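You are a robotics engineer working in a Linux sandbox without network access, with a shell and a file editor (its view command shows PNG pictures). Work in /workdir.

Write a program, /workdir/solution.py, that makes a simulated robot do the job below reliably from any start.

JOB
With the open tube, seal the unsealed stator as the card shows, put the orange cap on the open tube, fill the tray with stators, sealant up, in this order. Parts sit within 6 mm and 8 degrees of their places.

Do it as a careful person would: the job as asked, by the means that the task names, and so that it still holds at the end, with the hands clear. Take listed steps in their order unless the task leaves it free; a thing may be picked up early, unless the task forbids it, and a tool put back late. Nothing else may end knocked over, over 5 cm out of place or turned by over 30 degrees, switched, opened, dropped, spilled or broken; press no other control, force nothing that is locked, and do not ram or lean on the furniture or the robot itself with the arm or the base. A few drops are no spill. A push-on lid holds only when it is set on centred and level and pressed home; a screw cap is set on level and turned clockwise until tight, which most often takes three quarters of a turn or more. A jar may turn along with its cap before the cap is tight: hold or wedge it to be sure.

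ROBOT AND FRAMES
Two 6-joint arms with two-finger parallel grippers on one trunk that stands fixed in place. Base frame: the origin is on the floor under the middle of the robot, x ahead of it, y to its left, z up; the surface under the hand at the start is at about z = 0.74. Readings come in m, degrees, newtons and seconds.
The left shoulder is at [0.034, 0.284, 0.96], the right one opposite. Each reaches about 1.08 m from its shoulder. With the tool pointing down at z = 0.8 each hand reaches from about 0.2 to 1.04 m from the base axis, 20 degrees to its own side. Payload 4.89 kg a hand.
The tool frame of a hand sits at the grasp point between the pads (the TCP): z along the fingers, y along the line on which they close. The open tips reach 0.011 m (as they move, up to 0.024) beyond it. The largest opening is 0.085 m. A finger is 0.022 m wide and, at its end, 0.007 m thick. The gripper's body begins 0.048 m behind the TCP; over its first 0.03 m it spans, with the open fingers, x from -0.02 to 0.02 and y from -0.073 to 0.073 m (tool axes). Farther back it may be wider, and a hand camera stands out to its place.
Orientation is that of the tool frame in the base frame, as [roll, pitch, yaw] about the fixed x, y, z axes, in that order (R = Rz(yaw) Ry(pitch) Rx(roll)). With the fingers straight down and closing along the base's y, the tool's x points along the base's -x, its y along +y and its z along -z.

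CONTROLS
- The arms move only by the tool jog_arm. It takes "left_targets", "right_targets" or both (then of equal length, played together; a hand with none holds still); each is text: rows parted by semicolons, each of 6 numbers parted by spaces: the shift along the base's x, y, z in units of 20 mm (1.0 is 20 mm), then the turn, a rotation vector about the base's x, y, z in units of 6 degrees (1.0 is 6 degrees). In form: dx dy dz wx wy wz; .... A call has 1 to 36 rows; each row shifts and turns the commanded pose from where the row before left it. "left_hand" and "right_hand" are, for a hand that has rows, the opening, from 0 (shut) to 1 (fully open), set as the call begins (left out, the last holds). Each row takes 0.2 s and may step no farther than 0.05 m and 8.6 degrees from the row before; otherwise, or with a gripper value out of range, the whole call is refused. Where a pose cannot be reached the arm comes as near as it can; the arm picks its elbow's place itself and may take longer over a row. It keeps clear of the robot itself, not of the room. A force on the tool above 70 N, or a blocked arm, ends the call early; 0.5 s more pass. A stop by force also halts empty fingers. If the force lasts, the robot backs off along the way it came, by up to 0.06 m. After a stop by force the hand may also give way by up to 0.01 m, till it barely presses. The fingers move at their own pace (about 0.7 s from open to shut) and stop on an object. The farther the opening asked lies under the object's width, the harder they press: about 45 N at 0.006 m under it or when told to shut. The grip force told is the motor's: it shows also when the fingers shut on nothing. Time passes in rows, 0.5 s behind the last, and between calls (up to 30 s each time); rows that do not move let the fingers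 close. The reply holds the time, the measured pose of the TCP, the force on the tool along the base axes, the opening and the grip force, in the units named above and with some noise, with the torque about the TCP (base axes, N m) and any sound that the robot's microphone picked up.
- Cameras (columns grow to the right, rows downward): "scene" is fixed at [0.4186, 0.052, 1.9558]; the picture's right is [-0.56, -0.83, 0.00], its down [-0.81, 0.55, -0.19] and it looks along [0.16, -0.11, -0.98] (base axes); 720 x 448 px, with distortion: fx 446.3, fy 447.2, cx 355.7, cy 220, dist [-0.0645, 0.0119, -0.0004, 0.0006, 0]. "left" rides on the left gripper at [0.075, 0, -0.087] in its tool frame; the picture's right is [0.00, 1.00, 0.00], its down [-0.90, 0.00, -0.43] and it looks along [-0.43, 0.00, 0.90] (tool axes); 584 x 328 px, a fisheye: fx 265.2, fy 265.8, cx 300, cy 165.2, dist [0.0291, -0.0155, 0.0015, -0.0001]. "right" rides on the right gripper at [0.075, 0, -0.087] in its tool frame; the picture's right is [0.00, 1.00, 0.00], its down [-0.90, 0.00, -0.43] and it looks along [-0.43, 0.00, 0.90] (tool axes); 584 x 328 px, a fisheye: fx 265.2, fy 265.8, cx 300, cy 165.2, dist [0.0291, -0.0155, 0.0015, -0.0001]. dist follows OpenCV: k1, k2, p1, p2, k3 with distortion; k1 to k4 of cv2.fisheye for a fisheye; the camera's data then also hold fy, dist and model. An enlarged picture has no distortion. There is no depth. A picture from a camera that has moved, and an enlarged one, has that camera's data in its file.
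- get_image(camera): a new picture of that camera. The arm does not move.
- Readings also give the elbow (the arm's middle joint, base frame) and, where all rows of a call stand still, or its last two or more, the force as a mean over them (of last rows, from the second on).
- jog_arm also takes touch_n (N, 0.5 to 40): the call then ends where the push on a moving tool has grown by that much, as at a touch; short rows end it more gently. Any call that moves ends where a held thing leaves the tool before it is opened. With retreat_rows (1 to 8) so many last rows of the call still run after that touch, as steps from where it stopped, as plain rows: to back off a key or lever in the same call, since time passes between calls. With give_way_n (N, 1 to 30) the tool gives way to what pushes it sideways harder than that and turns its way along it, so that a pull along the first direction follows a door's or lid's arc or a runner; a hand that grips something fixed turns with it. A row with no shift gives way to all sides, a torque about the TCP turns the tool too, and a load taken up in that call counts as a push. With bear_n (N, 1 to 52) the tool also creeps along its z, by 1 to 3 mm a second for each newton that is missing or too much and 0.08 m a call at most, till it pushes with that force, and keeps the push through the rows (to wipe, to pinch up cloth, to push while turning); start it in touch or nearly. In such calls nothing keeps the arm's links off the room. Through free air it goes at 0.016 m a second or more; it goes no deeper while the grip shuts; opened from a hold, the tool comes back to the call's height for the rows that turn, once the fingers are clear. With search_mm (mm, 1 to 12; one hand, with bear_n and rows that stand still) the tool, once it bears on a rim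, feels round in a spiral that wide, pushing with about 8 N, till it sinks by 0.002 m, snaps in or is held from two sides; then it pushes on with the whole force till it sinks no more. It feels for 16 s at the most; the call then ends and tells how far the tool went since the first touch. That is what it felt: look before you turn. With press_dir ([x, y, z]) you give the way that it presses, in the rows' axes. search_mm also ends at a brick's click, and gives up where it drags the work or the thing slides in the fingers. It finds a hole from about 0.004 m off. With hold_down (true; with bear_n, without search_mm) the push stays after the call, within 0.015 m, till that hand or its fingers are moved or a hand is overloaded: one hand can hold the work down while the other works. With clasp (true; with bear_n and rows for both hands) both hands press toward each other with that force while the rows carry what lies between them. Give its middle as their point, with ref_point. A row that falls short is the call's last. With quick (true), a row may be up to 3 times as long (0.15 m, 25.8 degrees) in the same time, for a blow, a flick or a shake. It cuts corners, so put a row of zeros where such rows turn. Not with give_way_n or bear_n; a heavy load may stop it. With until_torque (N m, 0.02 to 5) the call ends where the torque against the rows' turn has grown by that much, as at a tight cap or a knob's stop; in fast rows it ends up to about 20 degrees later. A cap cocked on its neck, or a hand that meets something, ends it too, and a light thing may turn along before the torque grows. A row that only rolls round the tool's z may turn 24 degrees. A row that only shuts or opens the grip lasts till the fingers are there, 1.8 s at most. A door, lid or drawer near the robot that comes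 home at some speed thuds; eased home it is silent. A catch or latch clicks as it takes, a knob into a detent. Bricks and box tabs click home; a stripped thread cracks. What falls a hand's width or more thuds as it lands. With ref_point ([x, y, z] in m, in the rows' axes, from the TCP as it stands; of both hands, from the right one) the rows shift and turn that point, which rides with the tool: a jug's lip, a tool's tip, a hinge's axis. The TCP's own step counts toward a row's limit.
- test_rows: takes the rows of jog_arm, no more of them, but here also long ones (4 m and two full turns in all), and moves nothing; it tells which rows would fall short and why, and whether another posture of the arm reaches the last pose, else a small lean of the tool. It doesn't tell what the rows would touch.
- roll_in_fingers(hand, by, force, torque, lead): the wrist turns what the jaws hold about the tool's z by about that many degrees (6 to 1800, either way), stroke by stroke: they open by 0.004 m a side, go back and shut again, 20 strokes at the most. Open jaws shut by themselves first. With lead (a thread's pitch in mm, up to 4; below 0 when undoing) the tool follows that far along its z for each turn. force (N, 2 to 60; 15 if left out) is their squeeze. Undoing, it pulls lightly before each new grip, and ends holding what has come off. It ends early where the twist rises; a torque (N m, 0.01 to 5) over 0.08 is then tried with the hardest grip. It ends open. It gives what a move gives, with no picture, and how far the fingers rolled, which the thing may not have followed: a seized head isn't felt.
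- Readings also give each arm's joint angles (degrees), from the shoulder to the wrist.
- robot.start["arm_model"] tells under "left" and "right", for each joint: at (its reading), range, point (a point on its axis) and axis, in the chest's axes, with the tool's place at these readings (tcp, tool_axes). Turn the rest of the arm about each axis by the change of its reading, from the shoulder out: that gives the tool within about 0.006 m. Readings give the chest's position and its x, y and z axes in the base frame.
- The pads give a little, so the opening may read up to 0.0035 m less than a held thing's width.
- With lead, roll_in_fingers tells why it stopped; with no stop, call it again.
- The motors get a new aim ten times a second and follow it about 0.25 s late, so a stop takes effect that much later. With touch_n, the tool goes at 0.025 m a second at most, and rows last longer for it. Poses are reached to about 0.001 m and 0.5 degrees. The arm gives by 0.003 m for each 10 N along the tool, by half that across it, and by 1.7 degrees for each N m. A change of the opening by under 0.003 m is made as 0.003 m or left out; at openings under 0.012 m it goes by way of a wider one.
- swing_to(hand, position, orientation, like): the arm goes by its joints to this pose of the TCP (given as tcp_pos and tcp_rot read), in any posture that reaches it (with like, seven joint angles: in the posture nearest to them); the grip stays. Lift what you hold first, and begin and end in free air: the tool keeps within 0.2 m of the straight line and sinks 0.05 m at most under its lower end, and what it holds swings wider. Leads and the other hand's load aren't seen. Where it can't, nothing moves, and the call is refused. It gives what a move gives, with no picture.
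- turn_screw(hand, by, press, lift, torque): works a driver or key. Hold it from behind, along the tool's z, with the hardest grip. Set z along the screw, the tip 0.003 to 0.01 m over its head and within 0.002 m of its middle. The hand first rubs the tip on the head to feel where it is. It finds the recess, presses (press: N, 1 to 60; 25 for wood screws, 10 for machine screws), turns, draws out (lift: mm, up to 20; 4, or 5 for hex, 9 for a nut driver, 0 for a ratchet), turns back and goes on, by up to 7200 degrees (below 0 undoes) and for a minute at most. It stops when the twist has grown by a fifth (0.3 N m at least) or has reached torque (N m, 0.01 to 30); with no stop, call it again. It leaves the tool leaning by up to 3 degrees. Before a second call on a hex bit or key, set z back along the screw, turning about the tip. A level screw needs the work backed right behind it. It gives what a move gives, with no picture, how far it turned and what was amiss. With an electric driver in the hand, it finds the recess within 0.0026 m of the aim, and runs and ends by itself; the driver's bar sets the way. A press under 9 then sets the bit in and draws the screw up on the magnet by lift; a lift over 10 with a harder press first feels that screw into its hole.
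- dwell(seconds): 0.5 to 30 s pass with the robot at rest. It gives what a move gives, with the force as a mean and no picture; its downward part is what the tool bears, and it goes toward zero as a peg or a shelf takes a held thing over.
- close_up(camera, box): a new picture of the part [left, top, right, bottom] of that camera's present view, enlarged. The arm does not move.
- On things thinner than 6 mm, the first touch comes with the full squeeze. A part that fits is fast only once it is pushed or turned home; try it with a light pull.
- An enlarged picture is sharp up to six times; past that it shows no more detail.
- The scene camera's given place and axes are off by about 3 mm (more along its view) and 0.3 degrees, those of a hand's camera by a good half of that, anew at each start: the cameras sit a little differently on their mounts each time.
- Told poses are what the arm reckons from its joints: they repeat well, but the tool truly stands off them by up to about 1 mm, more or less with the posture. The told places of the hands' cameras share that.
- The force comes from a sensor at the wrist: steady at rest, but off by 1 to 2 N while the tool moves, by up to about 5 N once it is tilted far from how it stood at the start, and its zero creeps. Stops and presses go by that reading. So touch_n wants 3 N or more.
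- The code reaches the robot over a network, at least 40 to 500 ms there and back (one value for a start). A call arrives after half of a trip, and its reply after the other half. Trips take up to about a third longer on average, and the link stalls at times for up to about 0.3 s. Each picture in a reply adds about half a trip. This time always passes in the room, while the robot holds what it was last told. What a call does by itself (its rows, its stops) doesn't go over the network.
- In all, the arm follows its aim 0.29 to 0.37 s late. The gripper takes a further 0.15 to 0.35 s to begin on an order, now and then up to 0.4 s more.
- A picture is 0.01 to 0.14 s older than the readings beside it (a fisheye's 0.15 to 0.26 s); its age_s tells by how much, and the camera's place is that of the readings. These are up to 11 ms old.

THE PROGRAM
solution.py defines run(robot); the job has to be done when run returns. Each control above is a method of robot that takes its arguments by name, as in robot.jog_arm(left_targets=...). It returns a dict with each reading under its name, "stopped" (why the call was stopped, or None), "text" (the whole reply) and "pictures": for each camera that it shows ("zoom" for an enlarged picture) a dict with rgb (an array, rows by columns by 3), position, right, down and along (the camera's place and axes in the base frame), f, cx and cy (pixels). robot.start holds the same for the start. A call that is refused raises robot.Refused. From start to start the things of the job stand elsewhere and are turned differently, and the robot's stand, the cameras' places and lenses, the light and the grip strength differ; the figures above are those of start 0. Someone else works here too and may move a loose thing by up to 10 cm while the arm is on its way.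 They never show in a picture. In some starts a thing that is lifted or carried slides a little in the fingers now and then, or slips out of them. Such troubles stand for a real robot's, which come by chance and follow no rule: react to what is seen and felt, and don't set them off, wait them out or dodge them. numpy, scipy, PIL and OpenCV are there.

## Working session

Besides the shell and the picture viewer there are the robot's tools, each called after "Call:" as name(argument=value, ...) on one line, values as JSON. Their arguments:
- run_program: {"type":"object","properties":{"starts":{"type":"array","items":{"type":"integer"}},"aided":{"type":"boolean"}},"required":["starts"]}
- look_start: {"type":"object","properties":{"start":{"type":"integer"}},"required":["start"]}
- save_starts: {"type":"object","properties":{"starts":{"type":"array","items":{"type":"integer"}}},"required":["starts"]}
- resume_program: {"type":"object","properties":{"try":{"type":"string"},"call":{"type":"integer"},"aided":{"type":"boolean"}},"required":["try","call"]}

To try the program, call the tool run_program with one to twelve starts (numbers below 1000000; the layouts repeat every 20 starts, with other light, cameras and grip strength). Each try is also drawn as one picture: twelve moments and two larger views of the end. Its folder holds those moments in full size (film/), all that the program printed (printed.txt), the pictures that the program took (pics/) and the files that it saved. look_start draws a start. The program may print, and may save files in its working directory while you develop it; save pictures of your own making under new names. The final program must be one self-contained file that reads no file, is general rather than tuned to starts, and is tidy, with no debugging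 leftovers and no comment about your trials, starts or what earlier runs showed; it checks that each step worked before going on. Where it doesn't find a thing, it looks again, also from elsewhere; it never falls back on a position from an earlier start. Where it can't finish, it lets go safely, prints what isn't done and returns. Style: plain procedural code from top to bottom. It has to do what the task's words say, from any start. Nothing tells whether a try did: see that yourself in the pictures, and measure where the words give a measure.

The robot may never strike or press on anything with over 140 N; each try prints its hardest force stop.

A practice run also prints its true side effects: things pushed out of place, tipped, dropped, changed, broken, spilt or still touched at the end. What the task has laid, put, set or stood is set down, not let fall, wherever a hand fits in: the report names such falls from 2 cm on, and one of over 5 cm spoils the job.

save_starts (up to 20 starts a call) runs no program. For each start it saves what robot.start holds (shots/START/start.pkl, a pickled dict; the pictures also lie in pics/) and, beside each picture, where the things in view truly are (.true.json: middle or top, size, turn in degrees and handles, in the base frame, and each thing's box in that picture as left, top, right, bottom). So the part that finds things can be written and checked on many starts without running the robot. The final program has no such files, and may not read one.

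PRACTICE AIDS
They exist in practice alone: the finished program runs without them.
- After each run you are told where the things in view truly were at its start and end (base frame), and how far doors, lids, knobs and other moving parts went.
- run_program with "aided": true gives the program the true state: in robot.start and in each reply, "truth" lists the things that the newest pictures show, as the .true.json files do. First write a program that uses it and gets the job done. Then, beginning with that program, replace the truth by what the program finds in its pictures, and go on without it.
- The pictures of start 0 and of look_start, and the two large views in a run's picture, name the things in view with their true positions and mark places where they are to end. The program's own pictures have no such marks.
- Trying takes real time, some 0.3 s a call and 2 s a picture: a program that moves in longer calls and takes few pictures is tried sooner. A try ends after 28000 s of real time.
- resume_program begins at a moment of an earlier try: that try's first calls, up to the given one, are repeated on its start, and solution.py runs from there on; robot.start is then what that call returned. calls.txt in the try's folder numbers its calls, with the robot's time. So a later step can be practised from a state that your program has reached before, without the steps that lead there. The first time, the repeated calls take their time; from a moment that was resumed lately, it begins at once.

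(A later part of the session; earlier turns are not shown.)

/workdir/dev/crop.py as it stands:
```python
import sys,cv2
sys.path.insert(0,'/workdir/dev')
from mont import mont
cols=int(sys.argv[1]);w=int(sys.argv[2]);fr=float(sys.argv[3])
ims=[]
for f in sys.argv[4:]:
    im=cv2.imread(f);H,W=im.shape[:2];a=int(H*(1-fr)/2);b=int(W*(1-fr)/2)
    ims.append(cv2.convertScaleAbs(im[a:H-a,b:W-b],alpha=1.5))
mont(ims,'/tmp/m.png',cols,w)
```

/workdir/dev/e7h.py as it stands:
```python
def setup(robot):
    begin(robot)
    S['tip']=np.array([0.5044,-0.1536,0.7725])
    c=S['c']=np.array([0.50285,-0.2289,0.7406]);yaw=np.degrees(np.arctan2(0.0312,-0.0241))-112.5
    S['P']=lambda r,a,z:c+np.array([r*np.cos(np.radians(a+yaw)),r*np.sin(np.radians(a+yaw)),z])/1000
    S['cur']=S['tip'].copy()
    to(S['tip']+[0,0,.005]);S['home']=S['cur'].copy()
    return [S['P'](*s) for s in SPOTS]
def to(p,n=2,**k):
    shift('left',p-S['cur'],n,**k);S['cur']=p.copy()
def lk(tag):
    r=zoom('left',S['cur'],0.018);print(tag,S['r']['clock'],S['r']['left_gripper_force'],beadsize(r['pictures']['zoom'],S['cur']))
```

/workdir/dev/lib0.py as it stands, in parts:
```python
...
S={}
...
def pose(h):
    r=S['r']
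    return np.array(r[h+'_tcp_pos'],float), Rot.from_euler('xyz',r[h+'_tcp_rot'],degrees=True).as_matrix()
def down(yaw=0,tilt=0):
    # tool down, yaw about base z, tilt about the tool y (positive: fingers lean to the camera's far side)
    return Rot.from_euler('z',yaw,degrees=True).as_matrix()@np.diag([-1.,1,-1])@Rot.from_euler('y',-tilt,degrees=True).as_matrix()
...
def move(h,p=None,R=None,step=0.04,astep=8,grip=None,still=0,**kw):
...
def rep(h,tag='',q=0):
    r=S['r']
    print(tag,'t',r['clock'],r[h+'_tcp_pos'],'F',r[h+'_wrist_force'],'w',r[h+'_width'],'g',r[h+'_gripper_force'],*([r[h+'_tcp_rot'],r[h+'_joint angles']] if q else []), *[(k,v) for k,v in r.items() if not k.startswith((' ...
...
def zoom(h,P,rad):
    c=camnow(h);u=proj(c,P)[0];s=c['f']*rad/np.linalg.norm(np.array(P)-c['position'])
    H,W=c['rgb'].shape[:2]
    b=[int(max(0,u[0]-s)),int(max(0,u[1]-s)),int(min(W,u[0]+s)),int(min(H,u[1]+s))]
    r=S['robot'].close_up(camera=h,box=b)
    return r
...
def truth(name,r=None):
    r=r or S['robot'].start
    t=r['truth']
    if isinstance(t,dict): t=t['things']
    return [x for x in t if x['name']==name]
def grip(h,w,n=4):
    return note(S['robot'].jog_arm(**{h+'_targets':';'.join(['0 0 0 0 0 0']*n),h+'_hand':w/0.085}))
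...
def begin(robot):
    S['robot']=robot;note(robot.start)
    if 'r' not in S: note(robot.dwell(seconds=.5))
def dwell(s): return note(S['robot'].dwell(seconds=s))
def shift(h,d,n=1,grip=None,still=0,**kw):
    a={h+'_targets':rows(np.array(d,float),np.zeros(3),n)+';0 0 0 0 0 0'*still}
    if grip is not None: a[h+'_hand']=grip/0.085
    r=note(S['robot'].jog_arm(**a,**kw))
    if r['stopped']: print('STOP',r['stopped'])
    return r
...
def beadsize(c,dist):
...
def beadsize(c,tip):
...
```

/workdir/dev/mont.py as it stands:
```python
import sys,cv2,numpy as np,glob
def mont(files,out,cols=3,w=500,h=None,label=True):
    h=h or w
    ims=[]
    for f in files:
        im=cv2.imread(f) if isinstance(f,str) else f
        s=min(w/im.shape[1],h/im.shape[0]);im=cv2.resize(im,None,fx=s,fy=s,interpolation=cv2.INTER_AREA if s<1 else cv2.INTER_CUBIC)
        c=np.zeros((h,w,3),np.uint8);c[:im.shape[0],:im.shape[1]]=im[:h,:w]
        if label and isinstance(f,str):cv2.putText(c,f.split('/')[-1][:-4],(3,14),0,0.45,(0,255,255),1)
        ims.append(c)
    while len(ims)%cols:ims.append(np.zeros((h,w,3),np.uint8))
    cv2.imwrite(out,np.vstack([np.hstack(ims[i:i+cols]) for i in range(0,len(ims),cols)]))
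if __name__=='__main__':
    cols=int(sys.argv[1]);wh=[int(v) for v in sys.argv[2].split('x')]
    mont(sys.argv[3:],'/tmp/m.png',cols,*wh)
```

Call:
resume_program(try="008_start1", call=17)

```text
start 1: the program ran to its end; ended at 44 s after 13 calls; force stops 0; side effects: harm booked: fouled (batch stator0, law seal: 0 to 1); batch tube is still touched; picture: runs/015_start1/film.png
truly, at the start (base frame, m): open tube middle [0.486, -0.065, 0.75], turned -94.0 degrees; unsealed stator middle [0.505, -0.228, 0.753], turned 15.0 degrees; taped stator middle [0.537, 0.23, 0.753], turned 122.0 degrees; taped stator middle [0.676, 0.222, 0.753], turned -34.0 degrees; taped stator middle [0.852, 0.21, 0.753], turned -102.0 degrees; taped stator middle [0.517, 0.378, 0.753], turned 166.0 degrees; taped stator middle [0.692, 0.348, 0.753], turned -158.0 degrees; taped stator middle [0.889, 0.348, 0.753], turned -132.0 degrees; taped stator middle [0.501, -0.477, 0.753], turned 72.0 degrees; taped stator middle [0.645, -0.477, 0.753], turned 13.0 degrees; taped stator middle [0.94, -0.445, 0.753], turned 48.0 degrees; taped stator middle [0.547, -0.606, 0.753], turned 45.0 degrees; taped stator middle [0.76, -0.589, 0.753], turned 72.0 degrees; orange cap middle [0.442, -0.369, 0.76], turned -98.0 degrees; batch stator tray middle [0.76, -0.13, 0.758], turned 0.0 degrees
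truly, at the end (base frame, m): open tube middle [0.548, -0.128, 0.849], turned 30.0 degrees; unsealed stator middle [0.505, -0.228, 0.753], turned 15.0 degrees; taped stator middle [0.537, 0.23, 0.753], turned 122.0 degrees; taped stator middle [0.676, 0.222, 0.753], turned -34.0 degrees; taped stator middle [0.852, 0.21, 0.753], turned -102.0 degrees; taped stator middle [0.517, 0.378, 0.753], turned 166.0 degrees; taped stator middle [0.692, 0.348, 0.753], turned -158.0 degrees; taped stator middle [0.889, 0.348, 0.753], turned -132.0 degrees; taped stator middle [0.501, -0.477, 0.753], turned 72.0 degrees; taped stator middle [0.645, -0.477, 0.753], turned 13.0 degrees; taped stator middle [0.94, -0.445, 0.753], turned 48.0 degrees; taped stator middle [0.547, -0.606, 0.753], turned 45.0 degrees; taped stator middle [0.76, -0.589, 0.753], turned 72.0 degrees; orange cap middle [0.442, -0.369, 0.76], turned -98.0 degrees; batch stator tray middle [0.76, -0.13, 0.758], turned 0.0 degrees
 t 30.5 [0.5551, -0.2162, 0.8479] F [0.5, -1.9, 1.3] w 0.0292 g 20.2
 t 35.9 [0.5551, -0.2162, 0.8478] F [0.6, -2.2, 1.3] w 0.0297 g 7.4
after 42.2 7.6 (2.19, 5.5, 1.47)
```

```bash
cd /workdir/dev; cat > e7.py <<'EOF'
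def run(robot):
    sp=setup(robot)
    grip('left',.0223,1);grip('left',.0257,1);lk('formed')
    p=S['P'](20,-90,20.5)
    to(p+[0,0,.012],3);to(p+[0,0,.001],1);dwell(2);rep('left')
    to(p+[0,0,.02],1);to(S['home'],3);lk('after');zoom('right',p,0.02)
EOF
cat lib0.py e7h.py e7.py > ../solution.py
```

```text
(no output)
```

Call:
resume_program(try="008_start1", call=17)

```text
start 1: the program ran to its end; ended at 40 s after 13 calls; force stops 0; side effects: batch tube is still touched; picture: runs/016_start1/film.png
truly, at the start (base frame, m): open tube middle [0.486, -0.065, 0.75], turned -94.0 degrees; unsealed stator middle [0.505, -0.228, 0.753], turned 15.0 degrees; taped stator middle [0.537, 0.23, 0.753], turned 122.0 degrees; taped stator middle [0.676, 0.222, 0.753], turned -34.0 degrees; taped stator middle [0.852, 0.21, 0.753], turned -102.0 degrees; taped stator middle [0.517, 0.378, 0.753], turned 166.0 degrees; taped stator middle [0.692, 0.348, 0.753], turned -158.0 degrees; taped stator middle [0.889, 0.348, 0.753], turned -132.0 degrees; taped stator middle [0.501, -0.477, 0.753], turned 72.0 degrees; taped stator middle [0.645, -0.477, 0.753], turned 13.0 degrees; taped stator middle [0.94, -0.445, 0.753], turned 48.0 degrees; taped stator middle [0.547, -0.606, 0.753], turned 45.0 degrees; taped stator middle [0.76, -0.589, 0.753], turned 72.0 degrees; orange cap middle [0.442, -0.369, 0.76], turned -98.0 degrees; batch stator tray middle [0.76, -0.13, 0.758], turned 0.0 degrees
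truly, at the end (base frame, m): open tube middle [0.548, -0.128, 0.849], turned 30.0 degrees; unsealed stator middle [0.505, -0.228, 0.753], turned 15.0 degrees; taped stator middle [0.537, 0.23, 0.753], turned 122.0 degrees; taped stator middle [0.676, 0.222, 0.753], turned -34.0 degrees; taped stator middle [0.852, 0.21, 0.753], turned -102.0 degrees; taped stator middle [0.517, 0.378, 0.753], turned 166.0 degrees; taped stator middle [0.692, 0.348, 0.753], turned -158.0 degrees; taped stator middle [0.889, 0.348, 0.753], turned -132.0 degrees; taped stator middle [0.501, -0.477, 0.753], turned 72.0 degrees; taped stator middle [0.645, -0.477, 0.753], turned 13.0 degrees; taped stator middle [0.94, -0.445, 0.753], turned 48.0 degrees; taped stator middle [0.547, -0.606, 0.753], turned 45.0 degrees; taped stator middle [0.76, -0.589, 0.753], turned 72.0 degrees; orange cap middle [0.442, -0.369, 0.76], turned -98.0 degrees; batch stator tray middle [0.76, -0.13, 0.758], turned 0.0 degrees
formed 29.7 7.4 (4.2, 38.7, 2.41)
 t 35.7 [0.5406, -0.2289, 0.8445] F [0.7, -2.4, 1.2] w 0.0297 g 8.1
after 38.3 7.9 (1.89, 3.5, 0.71)
```

```bash
cd /workdir/dev; cat > e7.py <<'EOF'
def run(robot):
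    sp=setup(robot)
    p,R=pose('left')
    move('left',p+[-.03,-.03,.08],down(150,0));rep('left',q=1)
    p,R=pose('left');g=p+R@np.array([0.01,0,0.012])
    zoom('right',g,0.09)
    move('left',p,down(100,10));p,R=pose('left');g=p+R@np.array([0.01,0,0.012])
    zoom('scene',g,0.09)
    move('left',p+[0,0,.03],down(-60,40));p,R=pose('left');g=p+R@np.array([0.01,0,0.012]);rep('left',q=1)
    zoom('right',g,0.09)
EOF
cat lib0.py e7h.py e7.py > ../solution.py
```

```text
(no output)
```

Call:
resume_program(try="008_start1", call=17)

```text
start 1: the program ran to its end; ended at 40 s after 9 calls; force stops 0; side effects: batch tube is still touched; picture: runs/017_start1/film.png
truly, at the start (base frame, m): open tube middle [0.486, -0.065, 0.75], turned -94.0 degrees; unsealed stator middle [0.505, -0.228, 0.753], turned 15.0 degrees; taped stator middle [0.537, 0.23, 0.753], turned 122.0 degrees; taped stator middle [0.676, 0.222, 0.753], turned -34.0 degrees; taped stator middle [0.852, 0.21, 0.753], turned -102.0 degrees; taped stator middle [0.517, 0.378, 0.753], turned 166.0 degrees; taped stator middle [0.692, 0.348, 0.753], turned -158.0 degrees; taped stator middle [0.889, 0.348, 0.753], turned -132.0 degrees; taped stator middle [0.501, -0.477, 0.753], turned 72.0 degrees; taped stator middle [0.645, -0.477, 0.753], turned 13.0 degrees; taped stator middle [0.94, -0.445, 0.753], turned 48.0 degrees; taped stator middle [0.547, -0.606, 0.753], turned 45.0 degrees; taped stator middle [0.76, -0.589, 0.753], turned 72.0 degrees; orange cap middle [0.442, -0.369, 0.76], turned -98.0 degrees; batch stator tray middle [0.76, -0.13, 0.758], turned 0.0 degrees
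truly, at the end (base frame, m): open tube middle [0.52, -0.172, 0.952], turned -60.0 degrees; unsealed stator middle [0.505, -0.228, 0.753], turned 15.0 degrees; taped stator middle [0.537, 0.23, 0.753], turned 122.0 degrees; taped stator middle [0.676, 0.222, 0.753], turned -34.0 degrees; taped stator middle [0.852, 0.21, 0.753], turned -102.0 degrees; taped stator middle [0.517, 0.378, 0.753], turned 166.0 degrees; taped stator middle [0.692, 0.348, 0.753], turned -158.0 degrees; taped stator middle [0.889, 0.348, 0.753], turned -132.0 degrees; taped stator middle [0.501, -0.477, 0.753], turned 72.0 degrees; taped stator middle [0.645, -0.477, 0.753], turned 13.0 degrees; taped stator middle [0.94, -0.445, 0.753], turned 48.0 degrees; taped stator middle [0.547, -0.606, 0.753], turned 45.0 degrees; taped stator middle [0.76, -0.589, 0.753], turned 72.0 degrees; orange cap middle [0.442, -0.369, 0.76], turned -98.0 degrees; batch stator tray middle [0.76, -0.13, 0.758], turned 0.0 degrees
 t 30.6 [0.5127, -0.1593, 0.9283] F [0.1, -0.5, -0.6] w 0.0297 g 8.3 [-177.3, 2.2, -47.2] [42.5, 37.9, 0.0, 70.2, 106.1, 92.9, 175.3]
 t 39.0 [0.5126, -0.1593, 0.9588] F [0.9, -0.3, 1.3] w 0.0297 g 9.8 [-179.9, 40.0, 119.8] [36.5, 26.6, 0.0, 104.3, 168.4, 75.0, -18.6]
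```

```bash
cd /workdir; python3 dev/crop.py 4 400 0.9 $(ls runs/016_start1/pics/*zoom.png | tail -1) runs/017_start1/pics/*zoom.png
```

```text
(no output)
```

View /tmp/m.png

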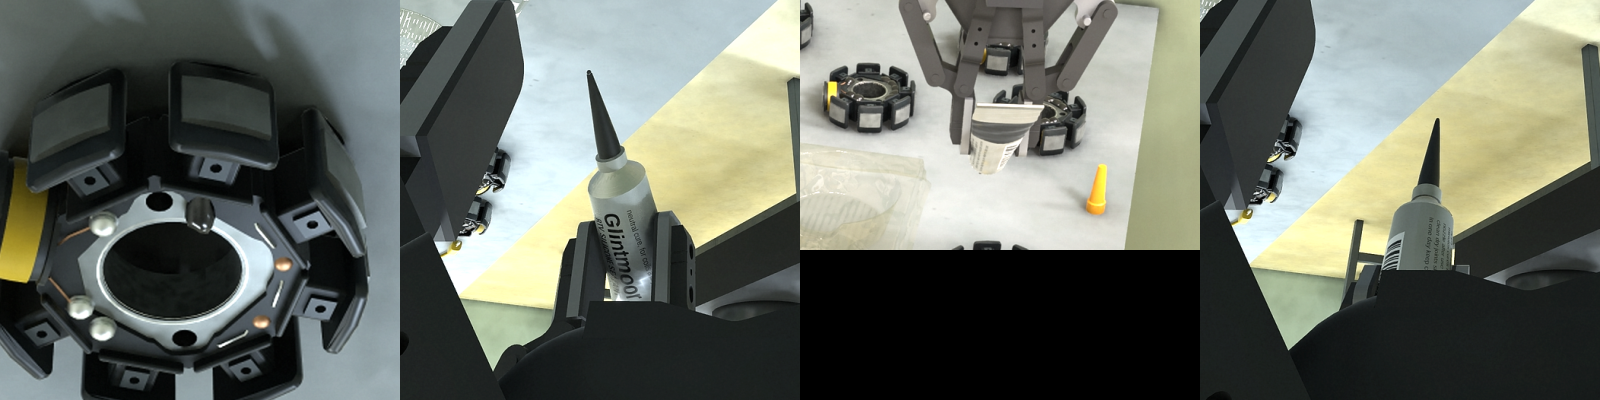

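```bash
cd /workdir/dev; cat > e7.py <<'EOF'
def run(robot):
    sp=setup(robot)
    grip('left',.0223,1);grip('left',.0269,1);lk('formed')
    p=S['P'](20.5,-33.4-11,22.5)
    to(p+[0,0,.012],3);to(p+[0,0,-.0005],2);dwell(3);rep('left')
    to(p+[0,0,.012],1);zoom('right',sp[0],0.02)
    to(sp[2]+[0,0,.012],3);to(sp[2]+[0,0,.0025],2);dwell(2)
    grip('left',.0238,1);rep('left')
    for i in range(11):
        zoom('right',sp[2],0.02)
    grip('left',.0269,1);rep('left')
    to(sp[2]+[0,0,.02],1);to(S['home'],3);lk('after');zoom('right',sp[0],0.02)
EOF
cat lib0.py e7h.py e7.py > ../solution.py
```

```text
(no output)
```

Call:
resume_program(try="008_start1", call=17)

```text
start 1: the program ran to its end; ended at 54 s after 31 calls; force stops 0; side effects: batch tube is still touched; picture: runs/018_start1/film.png
truly, at the start (base frame, m): open tube middle [0.486, -0.065, 0.75], turned -94.0 degrees; unsealed stator middle [0.505, -0.228, 0.753], turned 15.0 degrees; taped stator middle [0.537, 0.23, 0.753], turned 122.0 degrees; taped stator middle [0.676, 0.222, 0.753], turned -34.0 degrees; taped stator middle [0.852, 0.21, 0.753], turned -102.0 degrees; taped stator middle [0.517, 0.378, 0.753], turned 166.0 degrees; taped stator middle [0.692, 0.348, 0.753], turned -158.0 degrees; taped stator middle [0.889, 0.348, 0.753], turned -132.0 degrees; taped stator middle [0.501, -0.477, 0.753], turned 72.0 degrees; taped stator middle [0.645, -0.477, 0.753], turned 13.0 degrees; taped stator middle [0.94, -0.445, 0.753], turned 48.0 degrees; taped stator middle [0.547, -0.606, 0.753], turned 45.0 degrees; taped stator middle [0.76, -0.589, 0.753], turned 72.0 degrees; orange cap middle [0.442, -0.369, 0.76], turned -98.0 degrees; batch stator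 tray middle [0.76, -0.13, 0.758], turned 0.0 degrees
truly, at the end (base frame, m): open tube middle [0.548, -0.128, 0.849], turned 30.0 degrees; unsealed stator middle [0.505, -0.228, 0.753], turned 15.0 degrees; taped stator middle [0.537, 0.23, 0.753], turned 122.0 degrees; taped stator middle [0.676, 0.222, 0.753], turned -34.0 degrees; taped stator middle [0.852, 0.21, 0.753], turned -102.0 degrees; taped stator middle [0.517, 0.378, 0.753], turned 166.0 degrees; taped stator middle [0.692, 0.348, 0.753], turned -158.0 degrees; taped stator middle [0.889, 0.348, 0.753], turned -132.0 degrees; taped stator middle [0.501, -0.477, 0.753], turned 72.0 degrees; taped stator middle [0.645, -0.477, 0.753], turned 13.0 degrees; taped stator middle [0.94, -0.445, 0.753], turned 48.0 degrees; taped stator middle [0.547, -0.606, 0.753], turned 45.0 degrees; taped stator middle [0.76, -0.589, 0.753], turned 72.0 degrees; orange cap middle [0.442, -0.369, 0.76], turned -98.0 degrees; batch stator tray middle [0.76, -0.13, 0.758], turned 0.0 degrees
formed 29.7 6.0 (4.25, 40.1, 3.08)
 t 36.9 [0.5535, -0.2198, 0.845] F [0.6, -2.1, 1.4] w 0.0297 g 6.3
 t 45.3 [0.541, -0.19, 0.8479] F [0.1, -1.8, 1.0] w 0.0292 g 12.0
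 t 51.1 [0.541, -0.19, 0.8478] F [0.1, -1.9, 1.1] w 0.0297 g 5.5
after 53.6 4.7 (2.66, 9.9, 2.08)
```

```bash
cd /workdir; python3 dev/crop.py 7 210 0.35 $(ls runs/018_start1/pics/*zoom.png | tail -n +2); grep -v jog runs/018_start1/calls.txt | tail -16 | tr '\n' ';'
```

```text
27 38.2 s get_image;28 38.5 s close_up;31 44.1 s dwell;33 45.5 s close_up;34 46.0 s close_up;35 46.4 s close_up;36 46.7 s close_up;37 47.1 s close_up;38 47.5 s close_up;39 47.9 s close_up;40 48.2 s close_up;41 48.6 s close_up;42 49.0 s close_up;43 49.3 s close_up;47 53.8 s close_up;48 54.2 s close_up;
```

View /tmp/m.png

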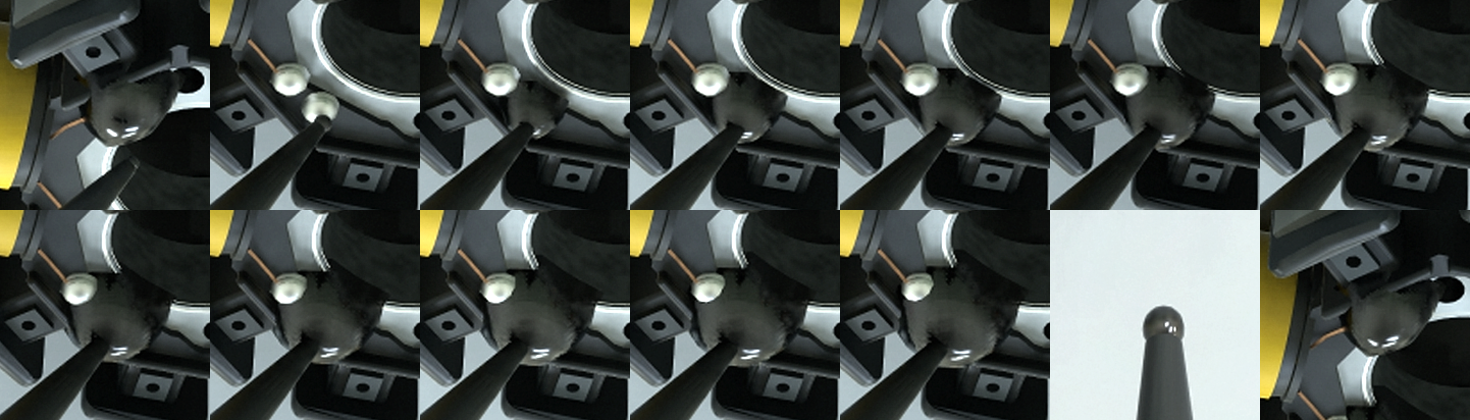

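```bash
cd /workdir/dev; cat > e8.py <<'EOF'
def run(robot):
    begin(robot)
    tip=np.array([0.5044,-0.1536,0.7725])
    p,R=pose('left');tipT=R.T@(tip-p)
    axT=np.array([np.sin(np.radians(44.3)),0,np.cos(np.radians(44.3))])
    T=np.array([0.49,-0.15,0.86])
    RL=down(90,-68)
    move('left',p+[0,.03,.06],R)
    move('left',T-RL@tipT,RL);rep('left',q=1)
    cap=np.array([0.4420,-0.3690,0.74])
    R=down(-60,0)
    move('right',cap+[0,0,.17],R,grip=.04);rep('right',q=1)
    move('right',cap+[0,0,.075],R);zoom('right',cap+[0,0,.02],.04)
    move('right',cap+[0,0,.036],R,step=.01);rep('right')
    for w in(.014,.011,.008,.005):
        grip('right',w/1,1);rep('right',w)
    zoom('right',cap+[0,0,.02],.04)
    move('right',cap+[0,0,.12],R);rep('right')
    p,RL=pose('left');tip=p+RL@tipT;ax=RL@axT;print(tip,ax)
    el=np.degrees(np.arcsin(ax[2]))
    RR=down(-90,-(90-el))
    move('right',tip+ax*(.036+.02),RR);rep('right',q=1)
    zoom('right',tip+ax*.01,.05);zoom('left',tip+ax*.01,.05);zoom('scene',tip,.15)
EOF
cat lib0.py e8.py > ../solution.py
```

```text
(no output)
```

Call:
resume_program(try="008_start1", call=17)

```text
start 1: the program ran to its end; ended at 52 s after 19 calls; force stops 0; side effects: batch tube is still touched; batch tube/cap is still touched; picture: runs/019_start1/film.png
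truly, at the start (base frame, m): open tube middle [0.486, -0.065, 0.75], turned -94.0 degrees; unsealed stator middle [0.505, -0.228, 0.753], turned 15.0 degrees; taped stator middle [0.537, 0.23, 0.753], turned 122.0 degrees; taped stator middle [0.676, 0.222, 0.753], turned -34.0 degrees; taped stator middle [0.852, 0.21, 0.753], turned -102.0 degrees; taped stator middle [0.517, 0.378, 0.753], turned 166.0 degrees; taped stator middle [0.692, 0.348, 0.753], turned -158.0 degrees; taped stator middle [0.889, 0.348, 0.753], turned -132.0 degrees; taped stator middle [0.501, -0.477, 0.753], turned 72.0 degrees; taped stator middle [0.645, -0.477, 0.753], turned 13.0 degrees; taped stator middle [0.94, -0.445, 0.753], turned 48.0 degrees; taped stator middle [0.547, -0.606, 0.753], turned 45.0 degrees; taped stator middle [0.76, -0.589, 0.753], turned 72.0 degrees; orange cap middle [0.442, -0.369, 0.76], turned -98.0 degrees; batch stator tray middle [0.76, -0.13, 0.758], turned 0.0 degrees
truly, at the end (base frame, m): open tube middle [0.489, -0.078, 0.81], turned -90.0 degrees; unsealed stator middle [0.505, -0.228, 0.753], turned 15.0 degrees; taped stator middle [0.537, 0.23, 0.753], turned 122.0 degrees; taped stator middle [0.676, 0.222, 0.753], turned -34.0 degrees; taped stator middle [0.852, 0.21, 0.753], turned -102.0 degrees; taped stator middle [0.517, 0.378, 0.753], turned 166.0 degrees; taped stator middle [0.692, 0.348, 0.753], turned -158.0 degrees; taped stator middle [0.889, 0.348, 0.753], turned -132.0 degrees; taped stator middle [0.501, -0.477, 0.753], turned 72.0 degrees; taped stator middle [0.645, -0.477, 0.753], turned 13.0 degrees; taped stator middle [0.94, -0.445, 0.753], turned 48.0 degrees; taped stator middle [0.547, -0.606, 0.753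], turned 45.0 degrees; taped stator middle [0.76, -0.589, 0.753], turned 72.0 degrees; orange cap middle [0.488, -0.186, 0.876], turned -157.0 degrees; batch stator tray middle [0.76, -0.13, 0.758], turned 0.0 degrees
 t 30.4 [0.489, -0.0675, 0.8226] F [1.9, 2.0, 2.2] w 0.0297 g 8.3 [-179.2, -68.3, -90.9] [16.0, 49.0, 0.0, 118.9, 202.5, 26.7, 127.4]
 t 35.9 [0.4412, -0.3685, 0.91] F [-0.1, 0.1, -0.2] w 0.0405 g 0.0 [-179.9, 0.1, 119.9] [-12.6, -7.7, 0.0, 133.5, 125.7, 90.1, 47.5]
 t 39.7 [0.4424, -0.3696, 0.7758] F [0.2, 0.0, -0.1] w 0.0405 g 0.1
0.014 t 41.1 [0.4422, -0.3696, 0.7758] F [0.0, 0.1, 0.1] w 0.0136 g 0.1
0.011 t 42.9 [0.4422, -0.3696, 0.7758] F [0.2, 0.0, 0.0] w 0.0124 g 2.5
0.008 t 44.4 [0.4422, -0.3696, 0.7758] F [0.1, 0.2, -0.1] w 0.012 g 19.3
0.005 t 45.4 [0.4422, -0.3696, 0.7758] F [0.1, 0.2, 0.0] w 0.012 g 18.8
 t 47.3 [0.4417, -0.3691, 0.8609] F [-0.1, 0.0, -0.4] w 0.012 g 19.0
[ 0.4892 -0.1495  0.8606] [-0.0045 -0.9239  0.3827]
 t 50.1 [0.489, -0.2006, 0.8818] F [0.0, -0.7, -1.3] w 0.012 g 19.0 [179.1, -67.5, 90.7] [-18.8, 16.3, 0.0, 131.7, 110.5, 28.8, 48.4]
```

```bash
cd /workdir; python3 dev/mont.py 5 330 $(ls runs/019_start1/pics/*zoom.png); tail -1 runs/019_start1/calls.txt
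```

```text
36 51.9 s close_up
```

View /tmp/m.png

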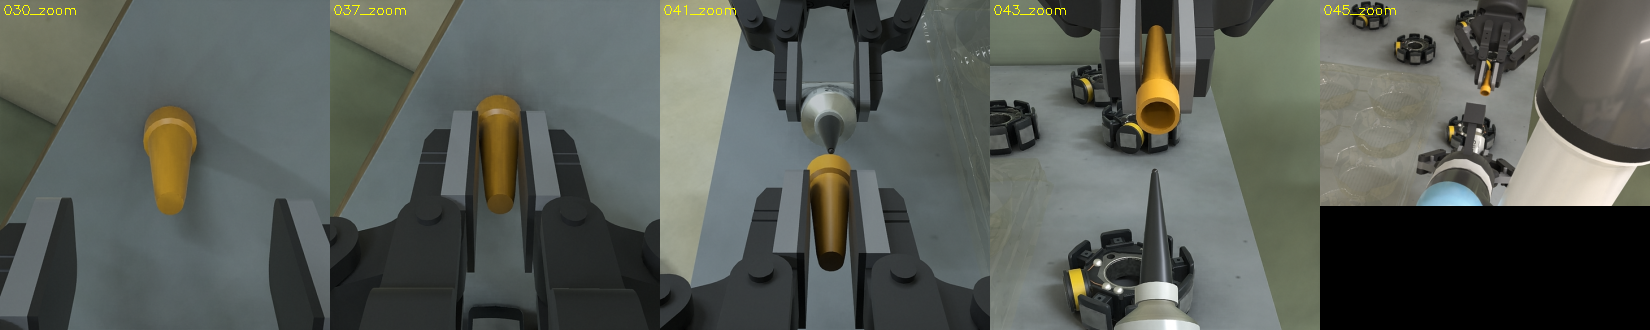

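```bash
cd /workdir/dev; cat > e9.py <<'EOF'
def run(robot):
    begin(robot)
    ax=np.array([-0.0045,-0.9239,0.3827]);tip=np.array([0.4892,-0.1495,0.8606])
    F0=np.array(S['r']['right_wrist_force']);L0=np.array(S['r']['left_wrist_force']);p0=pose('right')[0]
    def pr():
        r=S['r'];F=np.array(r['right_wrist_force'])-F0;L=np.array(r['left_wrist_force'])-L0
        print('in %.1f'%((p0-pose('right')[0])@ax*1e3-20),'Fax %.1f'%(F@ax),np.round(F-ax*(F@ax),1),'Lax %.1f'%(L@ax),r['left_width'],r['left_gripper_force'],r['right_width'],[l for l in r['text'].split('\n') if not l.startswith(('left','right','chest','clock'))])
    shift('right',-ax*.018,3);pr();zoom('left',tip-ax*.02,.05)
    shift('right',-ax*.014,4);pr()
    shift('right',-ax*.010,4);pr();zoom('left',tip-ax*.02,.05)
    for i in range(12):
        r=shift('right',-ax*.003,2);pr()
        if i%4==3:zoom('left',tip-ax*.02,.05)
        if (np.array(r['right_wrist_force'])-F0)@ax>30:break
    zoom('left',tip-ax*.02,.05)
EOF
cat lib0.py e9.py > ../solution.py
```

```text
(no output)
```

Call:
resume_program(try="019_start1", call=36)

```text
start 1: the program ran to its end; ended at 74 s after 22 calls; force stops 0; side effects: batch tube is still touched; batch tube/cap is still touched; picture: runs/020_start1/film.png
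truly, at the start (base frame, m): open tube middle [0.486, -0.065, 0.75], turned -94.0 degrees; unsealed stator middle [0.505, -0.228, 0.753], turned 15.0 degrees; taped stator middle [0.537, 0.23, 0.753], turned 122.0 degrees; taped stator middle [0.676, 0.222, 0.753], turned -34.0 degrees; taped stator middle [0.852, 0.21, 0.753], turned -102.0 degrees; taped stator middle [0.517, 0.378, 0.753], turned 166.0 degrees; taped stator middle [0.692, 0.348, 0.753], turned -158.0 degrees; taped stator middle [0.889, 0.348, 0.753], turned -132.0 degrees; taped stator middle [0.501, -0.477, 0.753], turned 72.0 degrees; taped stator middle [0.645, -0.477, 0.753], turned 13.0 degrees; taped stator middle [0.94, -0.445, 0.753], turned 48.0 degrees; taped stator middle [0.547, -0.606, 0.753], turned 45.0 degrees; taped stator middle [0.76, -0.589, 0.753], turned 72.0 degrees; orange cap middle [0.442, -0.369, 0.76], turned -98.0 degrees; batch stator tray middle [0.76, -0.13, 0.758], turned 0.0 degrees
truly, at the end (base frame, m): open tube middle [0.49, -0.062, 0.799], turned -91.0 degrees; unsealed stator middle [0.505, -0.228, 0.753], turned 15.0 degrees; taped stator middle [0.537, 0.23, 0.753], turned 122.0 degrees; taped stator middle [0.676, 0.222, 0.753], turned -34.0 degrees; taped stator middle [0.852, 0.21, 0.753], turned -102.0 degrees; taped stator middle [0.517, 0.378, 0.753], turned 166.0 degrees; taped stator middle [0.692, 0.348, 0.753], turned -158.0 degrees; taped stator middle [0.889, 0.348, 0.753], turned -132.0 degrees; taped stator middle [0.501, -0.477, 0.753], turned 72.0 degrees; taped stator middle [0.645, -0.477, 0.753], turned 13.0 degrees; taped stator middle [0.94, -0.445, 0.753], turned 48.0 degrees; taped stator middle [0.547, -0.606, 0.753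], turned 45.0 degrees; taped stator middle [0.76, -0.589, 0.753], turned 72.0 degrees; orange cap middle [0.489, -0.113, 0.847], turned -147.0 degrees; batch stator tray middle [0.76, -0.13, 0.758], turned 0.0 degrees
in -1.8 Fax 0.2 [0.1 0.1 0.1] Lax -0.1 0.0297 9.1 0.012 []
in 12.0 Fax 0.1 [-0.1 -0.1 -0.2] Lax -0.2 0.0297 9.2 0.012 []
in 21.5 Fax 0.9 [ 0.3 -0.1 -0.2] Lax -0.5 0.0297 8.7 0.012 []
in 23.6 Fax 3.0 [0.4 0.  0. ] Lax -2.8 0.0297 9.0 0.012 []
in 26.5 Fax 3.3 [0.2 0.1 0.2] Lax -3.4 0.0297 9.2 0.012 []
in 30.1 Fax 3.8 [0.7 0.  0. ] Lax -3.8 0.0297 8.9 0.012 []
in 33.4 Fax 2.2 [ 0.  -0.1 -0.4] Lax -1.9 0.0297 9.2 0.012 []
in 35.8 Fax 2.0 [-0.6  0.1  0.3] Lax -2.1 0.0297 9.5 0.012 []
in 38.9 Fax 4.1 [-0.1  0.1  0.3] Lax -4.5 0.0297 8.5 0.012 []
in 41.2 Fax 7.0 [-0.1  0.6  1.5] Lax -6.8 0.0292 8.5 0.012 []
in 44.5 Fax 6.5 [0.3 0.6 1.4] Lax -6.2 0.0288 8.5 0.012 []
in 47.7 Fax 6.0 [0.2 0.5 1.3] Lax -5.8 0.0283 7.7 0.012 []
in 50.3 Fax 5.4 [0.1 0.4 0.9] Lax -5.2 0.0283 6.9 0.012 []
in 53.9 Fax 5.1 [0.  0.3 0.7] Lax -5.0 0.0281 6.8 0.012 []
in 57.4 Fax 5.4 [0.6 0.1 0.2] Lax -4.4 0.0276 5.7 0.012 []
```

```bash
cd /workdir; python3 dev/mont.py 6 270 $(ls runs/020_start1/pics/*zoom.png | tail -6)
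```

```text
(no output)
```

View /tmp/m.png

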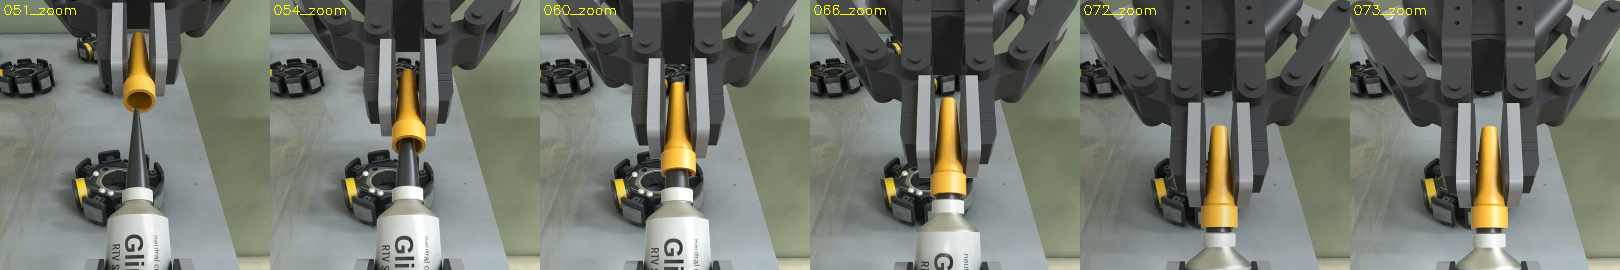

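```bash
cd /workdir/dev; cat > e9.py <<'EOF'
def run(robot):
    begin(robot)
    tip=np.array([0.4892,-0.1495,0.8606])
    ax=pose('left')[1]@np.array([np.sin(np.radians(56)),0,np.cos(np.radians(56))])
    el=np.degrees(np.arcsin(ax[2]));print(el)
    move('right',tip+ax*(.036+.02),down(-90,-(90-el)))
    F0=np.array(S['r']['right_wrist_force']);L0=np.array(S['r']['left_wrist_force']);p0=pose('right')[0]
    def pr():
        r=S['r'];F=np.array(r['right_wrist_force'])-F0;L=np.array(r['left_wrist_force'])-L0
        print(r['clock'],'in %.1f'%((p0-pose('right')[0])@ax*1e3-20),'Fax %.1f'%(F@ax),np.round(F-ax*(F@ax),1),'Lax %.1f'%(L@ax),r['left_width'],r['left_gripper_force'],r['right_width'],[l for l in r['text'].split('\n') if not l.startswith(('left','right','chest','clock'))])
    shift('right',-ax*.018,3);pr()
    shift('right',-ax*.024,6);pr()
    shift('right',-ax*.013,6);pr();zoom('left',tip-ax*.02,.05)
    grip('left',.018,1);pr()
    for i in range(8):
        r=shift('right',-ax*.002,2);pr()
        if i%4==3:zoom('left',tip-ax*.02,.05)
        if (np.array(r['right_wrist_force'])-F0)@ax>30:break
    grip('left',.0255,1);pr();grip('right',.03,1);pr()
    zoom('left',tip-ax*.02,.05)
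EOF
cat lib0.py e9.py > ../solution.py
```

```text
(no output)
```

Call:
resume_program(try="019_start1", call=36)

```text
start 1: the program ran to its end; ended at 75 s after 20 calls; force stops 0; side effects: batch tube is still touched; picture: runs/021_start1/film.png
truly, at the start (base frame, m): open tube middle [0.486, -0.065, 0.75], turned -94.0 degrees; unsealed stator middle [0.505, -0.228, 0.753], turned 15.0 degrees; taped stator middle [0.537, 0.23, 0.753], turned 122.0 degrees; taped stator middle [0.676, 0.222, 0.753], turned -34.0 degrees; taped stator middle [0.852, 0.21, 0.753], turned -102.0 degrees; taped stator middle [0.517, 0.378, 0.753], turned 166.0 degrees; taped stator middle [0.692, 0.348, 0.753], turned -158.0 degrees; taped stator middle [0.889, 0.348, 0.753], turned -132.0 degrees; taped stator middle [0.501, -0.477, 0.753], turned 72.0 degrees; taped stator middle [0.645, -0.477, 0.753], turned 13.0 degrees; taped stator middle [0.94, -0.445, 0.753], turned 48.0 degrees; taped stator middle [0.547, -0.606, 0.753], turned 45.0 degrees; taped stator middle [0.76, -0.589, 0.753], turned 72.0 degrees; orange cap middle [0.442, -0.369, 0.76], turned -98.0 degrees; batch stator tray middle [0.76, -0.13, 0.758], turned 0.0 degrees
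truly, at the end (base frame, m): open tube middle [0.49, -0.071, 0.804], turned -89.0 degrees; unsealed stator middle [0.505, -0.228, 0.753], turned 15.0 degrees; taped stator middle [0.537, 0.23, 0.753], turned 122.0 degrees; taped stator middle [0.676, 0.222, 0.753], turned -34.0 degrees; taped stator middle [0.852, 0.21, 0.753], turned -102.0 degrees; taped stator middle [0.517, 0.378, 0.753], turned 166.0 degrees; taped stator middle [0.692, 0.348, 0.753], turned -158.0 degrees; taped stator middle [0.889, 0.348, 0.753], turned -132.0 degrees; taped stator middle [0.501, -0.477, 0.753], turned 72.0 degrees; taped stator middle [0.645, -0.477, 0.753], turned 13.0 degrees; taped stator middle [0.94, -0.445, 0.753], turned 48.0 degrees; taped stator middle [0.547, -0.606, 0.753], turned 45.0 degrees; taped stator middle [0.76, -0.589, 0.753], turned 72.0 degrees; orange cap middle [0.49, -0.128, 0.846], turned -151.0 degrees; batch stator tray middle [0.76, -0.13, 0.758], turned 0.0 degrees
34.20107364061564
54.7 in -1.5 Fax 0.0 [0.1 0.2 0.3] Lax 0.0 0.0297 9.1 0.012 []
56.7 in 22.3 Fax 0.4 [0.2 0.2 0.4] Lax -0.2 0.0297 9.3 0.012 []
58.8 in 35.1 Fax 0.3 [0.4 0.2 0.2] Lax -0.1 0.0297 9.8 0.012 []
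61.0 in 35.0 Fax 0.1 [0.5 0.  0. ] Lax -0.2 0.0292 20.4 0.012 []
62.2 in 36.9 Fax 0.3 [0.2 0.  0. ] Lax -0.1 0.0292 20.8 0.012 []
63.5 in 38.4 Fax 3.5 [0.5 0.5 0.7] Lax -3.0 0.0292 20.3 0.012 []
64.7 in 38.7 Fax 5.0 [1.1 0.  0. ] Lax -4.7 0.0292 20.9 0.012 []
65.9 in 40.1 Fax 8.7 [0.9 0.1 0.1] Lax -8.3 0.0292 20.6 0.012 []
67.6 in 41.4 Fax 11.5 [ 0.6 -0.1 -0.1] Lax -11.0 0.0292 21.0 0.012 []
68.8 in 42.3 Fax 14.1 [ 0.9 -0.2 -0.2] Lax -13.4 0.0292 20.6 0.012 []
70.1 in 43.9 Fax 16.1 [0.2 0.4 0.6] Lax -15.7 0.0292 21.1 0.012 []
71.4 in 45.7 Fax 16.5 [0.2 0.5 0.7] Lax -16.4 0.0292 20.6 0.0124 []
73.4 in 49.8 Fax 4.8 [0.5 0.2 0.3] Lax -4.8 0.0283 5.8 0.0124 []
74.9 in 51.3 Fax 0.1 [0.2 0.  0.1] Lax -0.2 0.0283 5.8 0.0297 []
```

```bash
cd /workdir; python3 dev/mont.py 4 330 $(ls runs/021_start1/pics/*zoom.png | tail -4)
```

```text
(no output)
```

View /tmp/m.png

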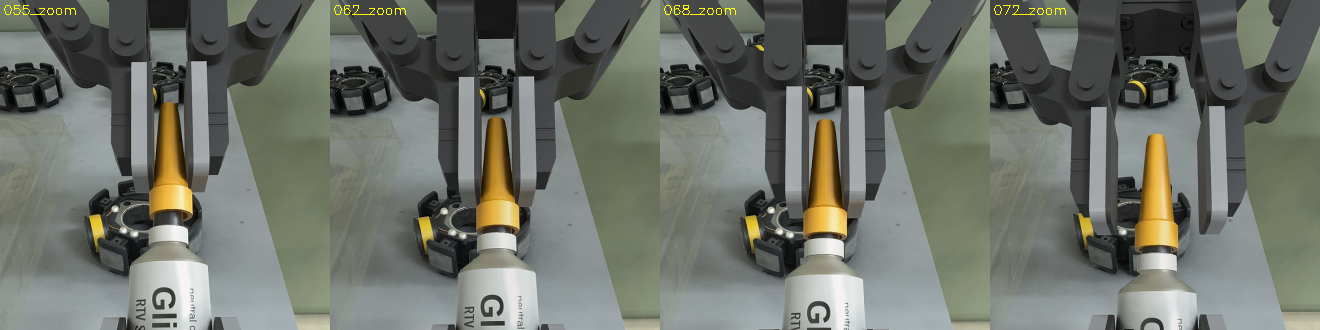

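```bash
cd /workdir/dev; cat > e3.py <<'EOF'
def run(robot):
    begin(robot)
    t=truth('open tube')[0]
    y=np.radians(t['yaw']);ax=np.array([np.cos(y)*np.cos(.1),np.sin(y)*np.cos(.1),np.sin(.1)])
    tip=np.array(t['centre'])+ax*0.0875+[0,0,.0008]
    R=down(t['yaw']+180,-20)
    g=tip-ax*0.080
    tcp=g-R[:,2]*0.0135+[0,0,.003]
    move('left',tcp+[0,0,.1],R,grip=0.045)
    move('left',tcp,R,step=.02);rep('left')
    o=[]
    for w in [34.7,31.6,28.5,25.4,22.3,25.4]:
        t0=S['r']['clock'];r=grip('left',w/1000,1);o.append((w,r['left_width'],r['left_gripper_force'],round(r['clock']-t0,1)))
        if w==25.4:o.append(beadsize(zoom('left',tip,0.015)['pictures']['zoom'],tip))
    for w in [19,0,45]:
        t0=S['r']['clock'];r=grip('left',w/1000,1);o.append((w,r['left_width'],r['left_gripper_force'],round(r['clock']-t0,1)))
    print('tube',o)
    move('left',tcp+[0,0.1,.2],R)
    cap=np.array(truth('orange cap')[0]['centre'])*[1,1,0]+[0,0,.74]
    R=down(0,0);o=[]
    move('right',cap+[0,0,.15],R,grip=.04);move('right',cap+[0,0,.036],R,step=.02)
    for w in [14,10,6,0,85]:
        r=grip('right',w/1000,1);o.append((w,r['right_width'],r['right_gripper_force']))
    print('cap',o);move('right',cap+[0,0,.15],R)
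    s=truth('unsealed stator')[0];c=np.array(s['centre']);R=down((s['yaw']+22.5)%45-22.5,0);o=[]
    move('right',c+[0,0,.1],R);move('right',c+[0,0,.012],R,step=.01,touch_n=5);rep('right')
    for w in [81.5,78,74,60,0,85]:
        r=grip('right',w/1000,1);o.append((w,r['right_width'],r['right_gripper_force']))
    print('stator',o)
EOF
cat lib0.py e3.py > ../solution.py
```

```text
(no output)
```

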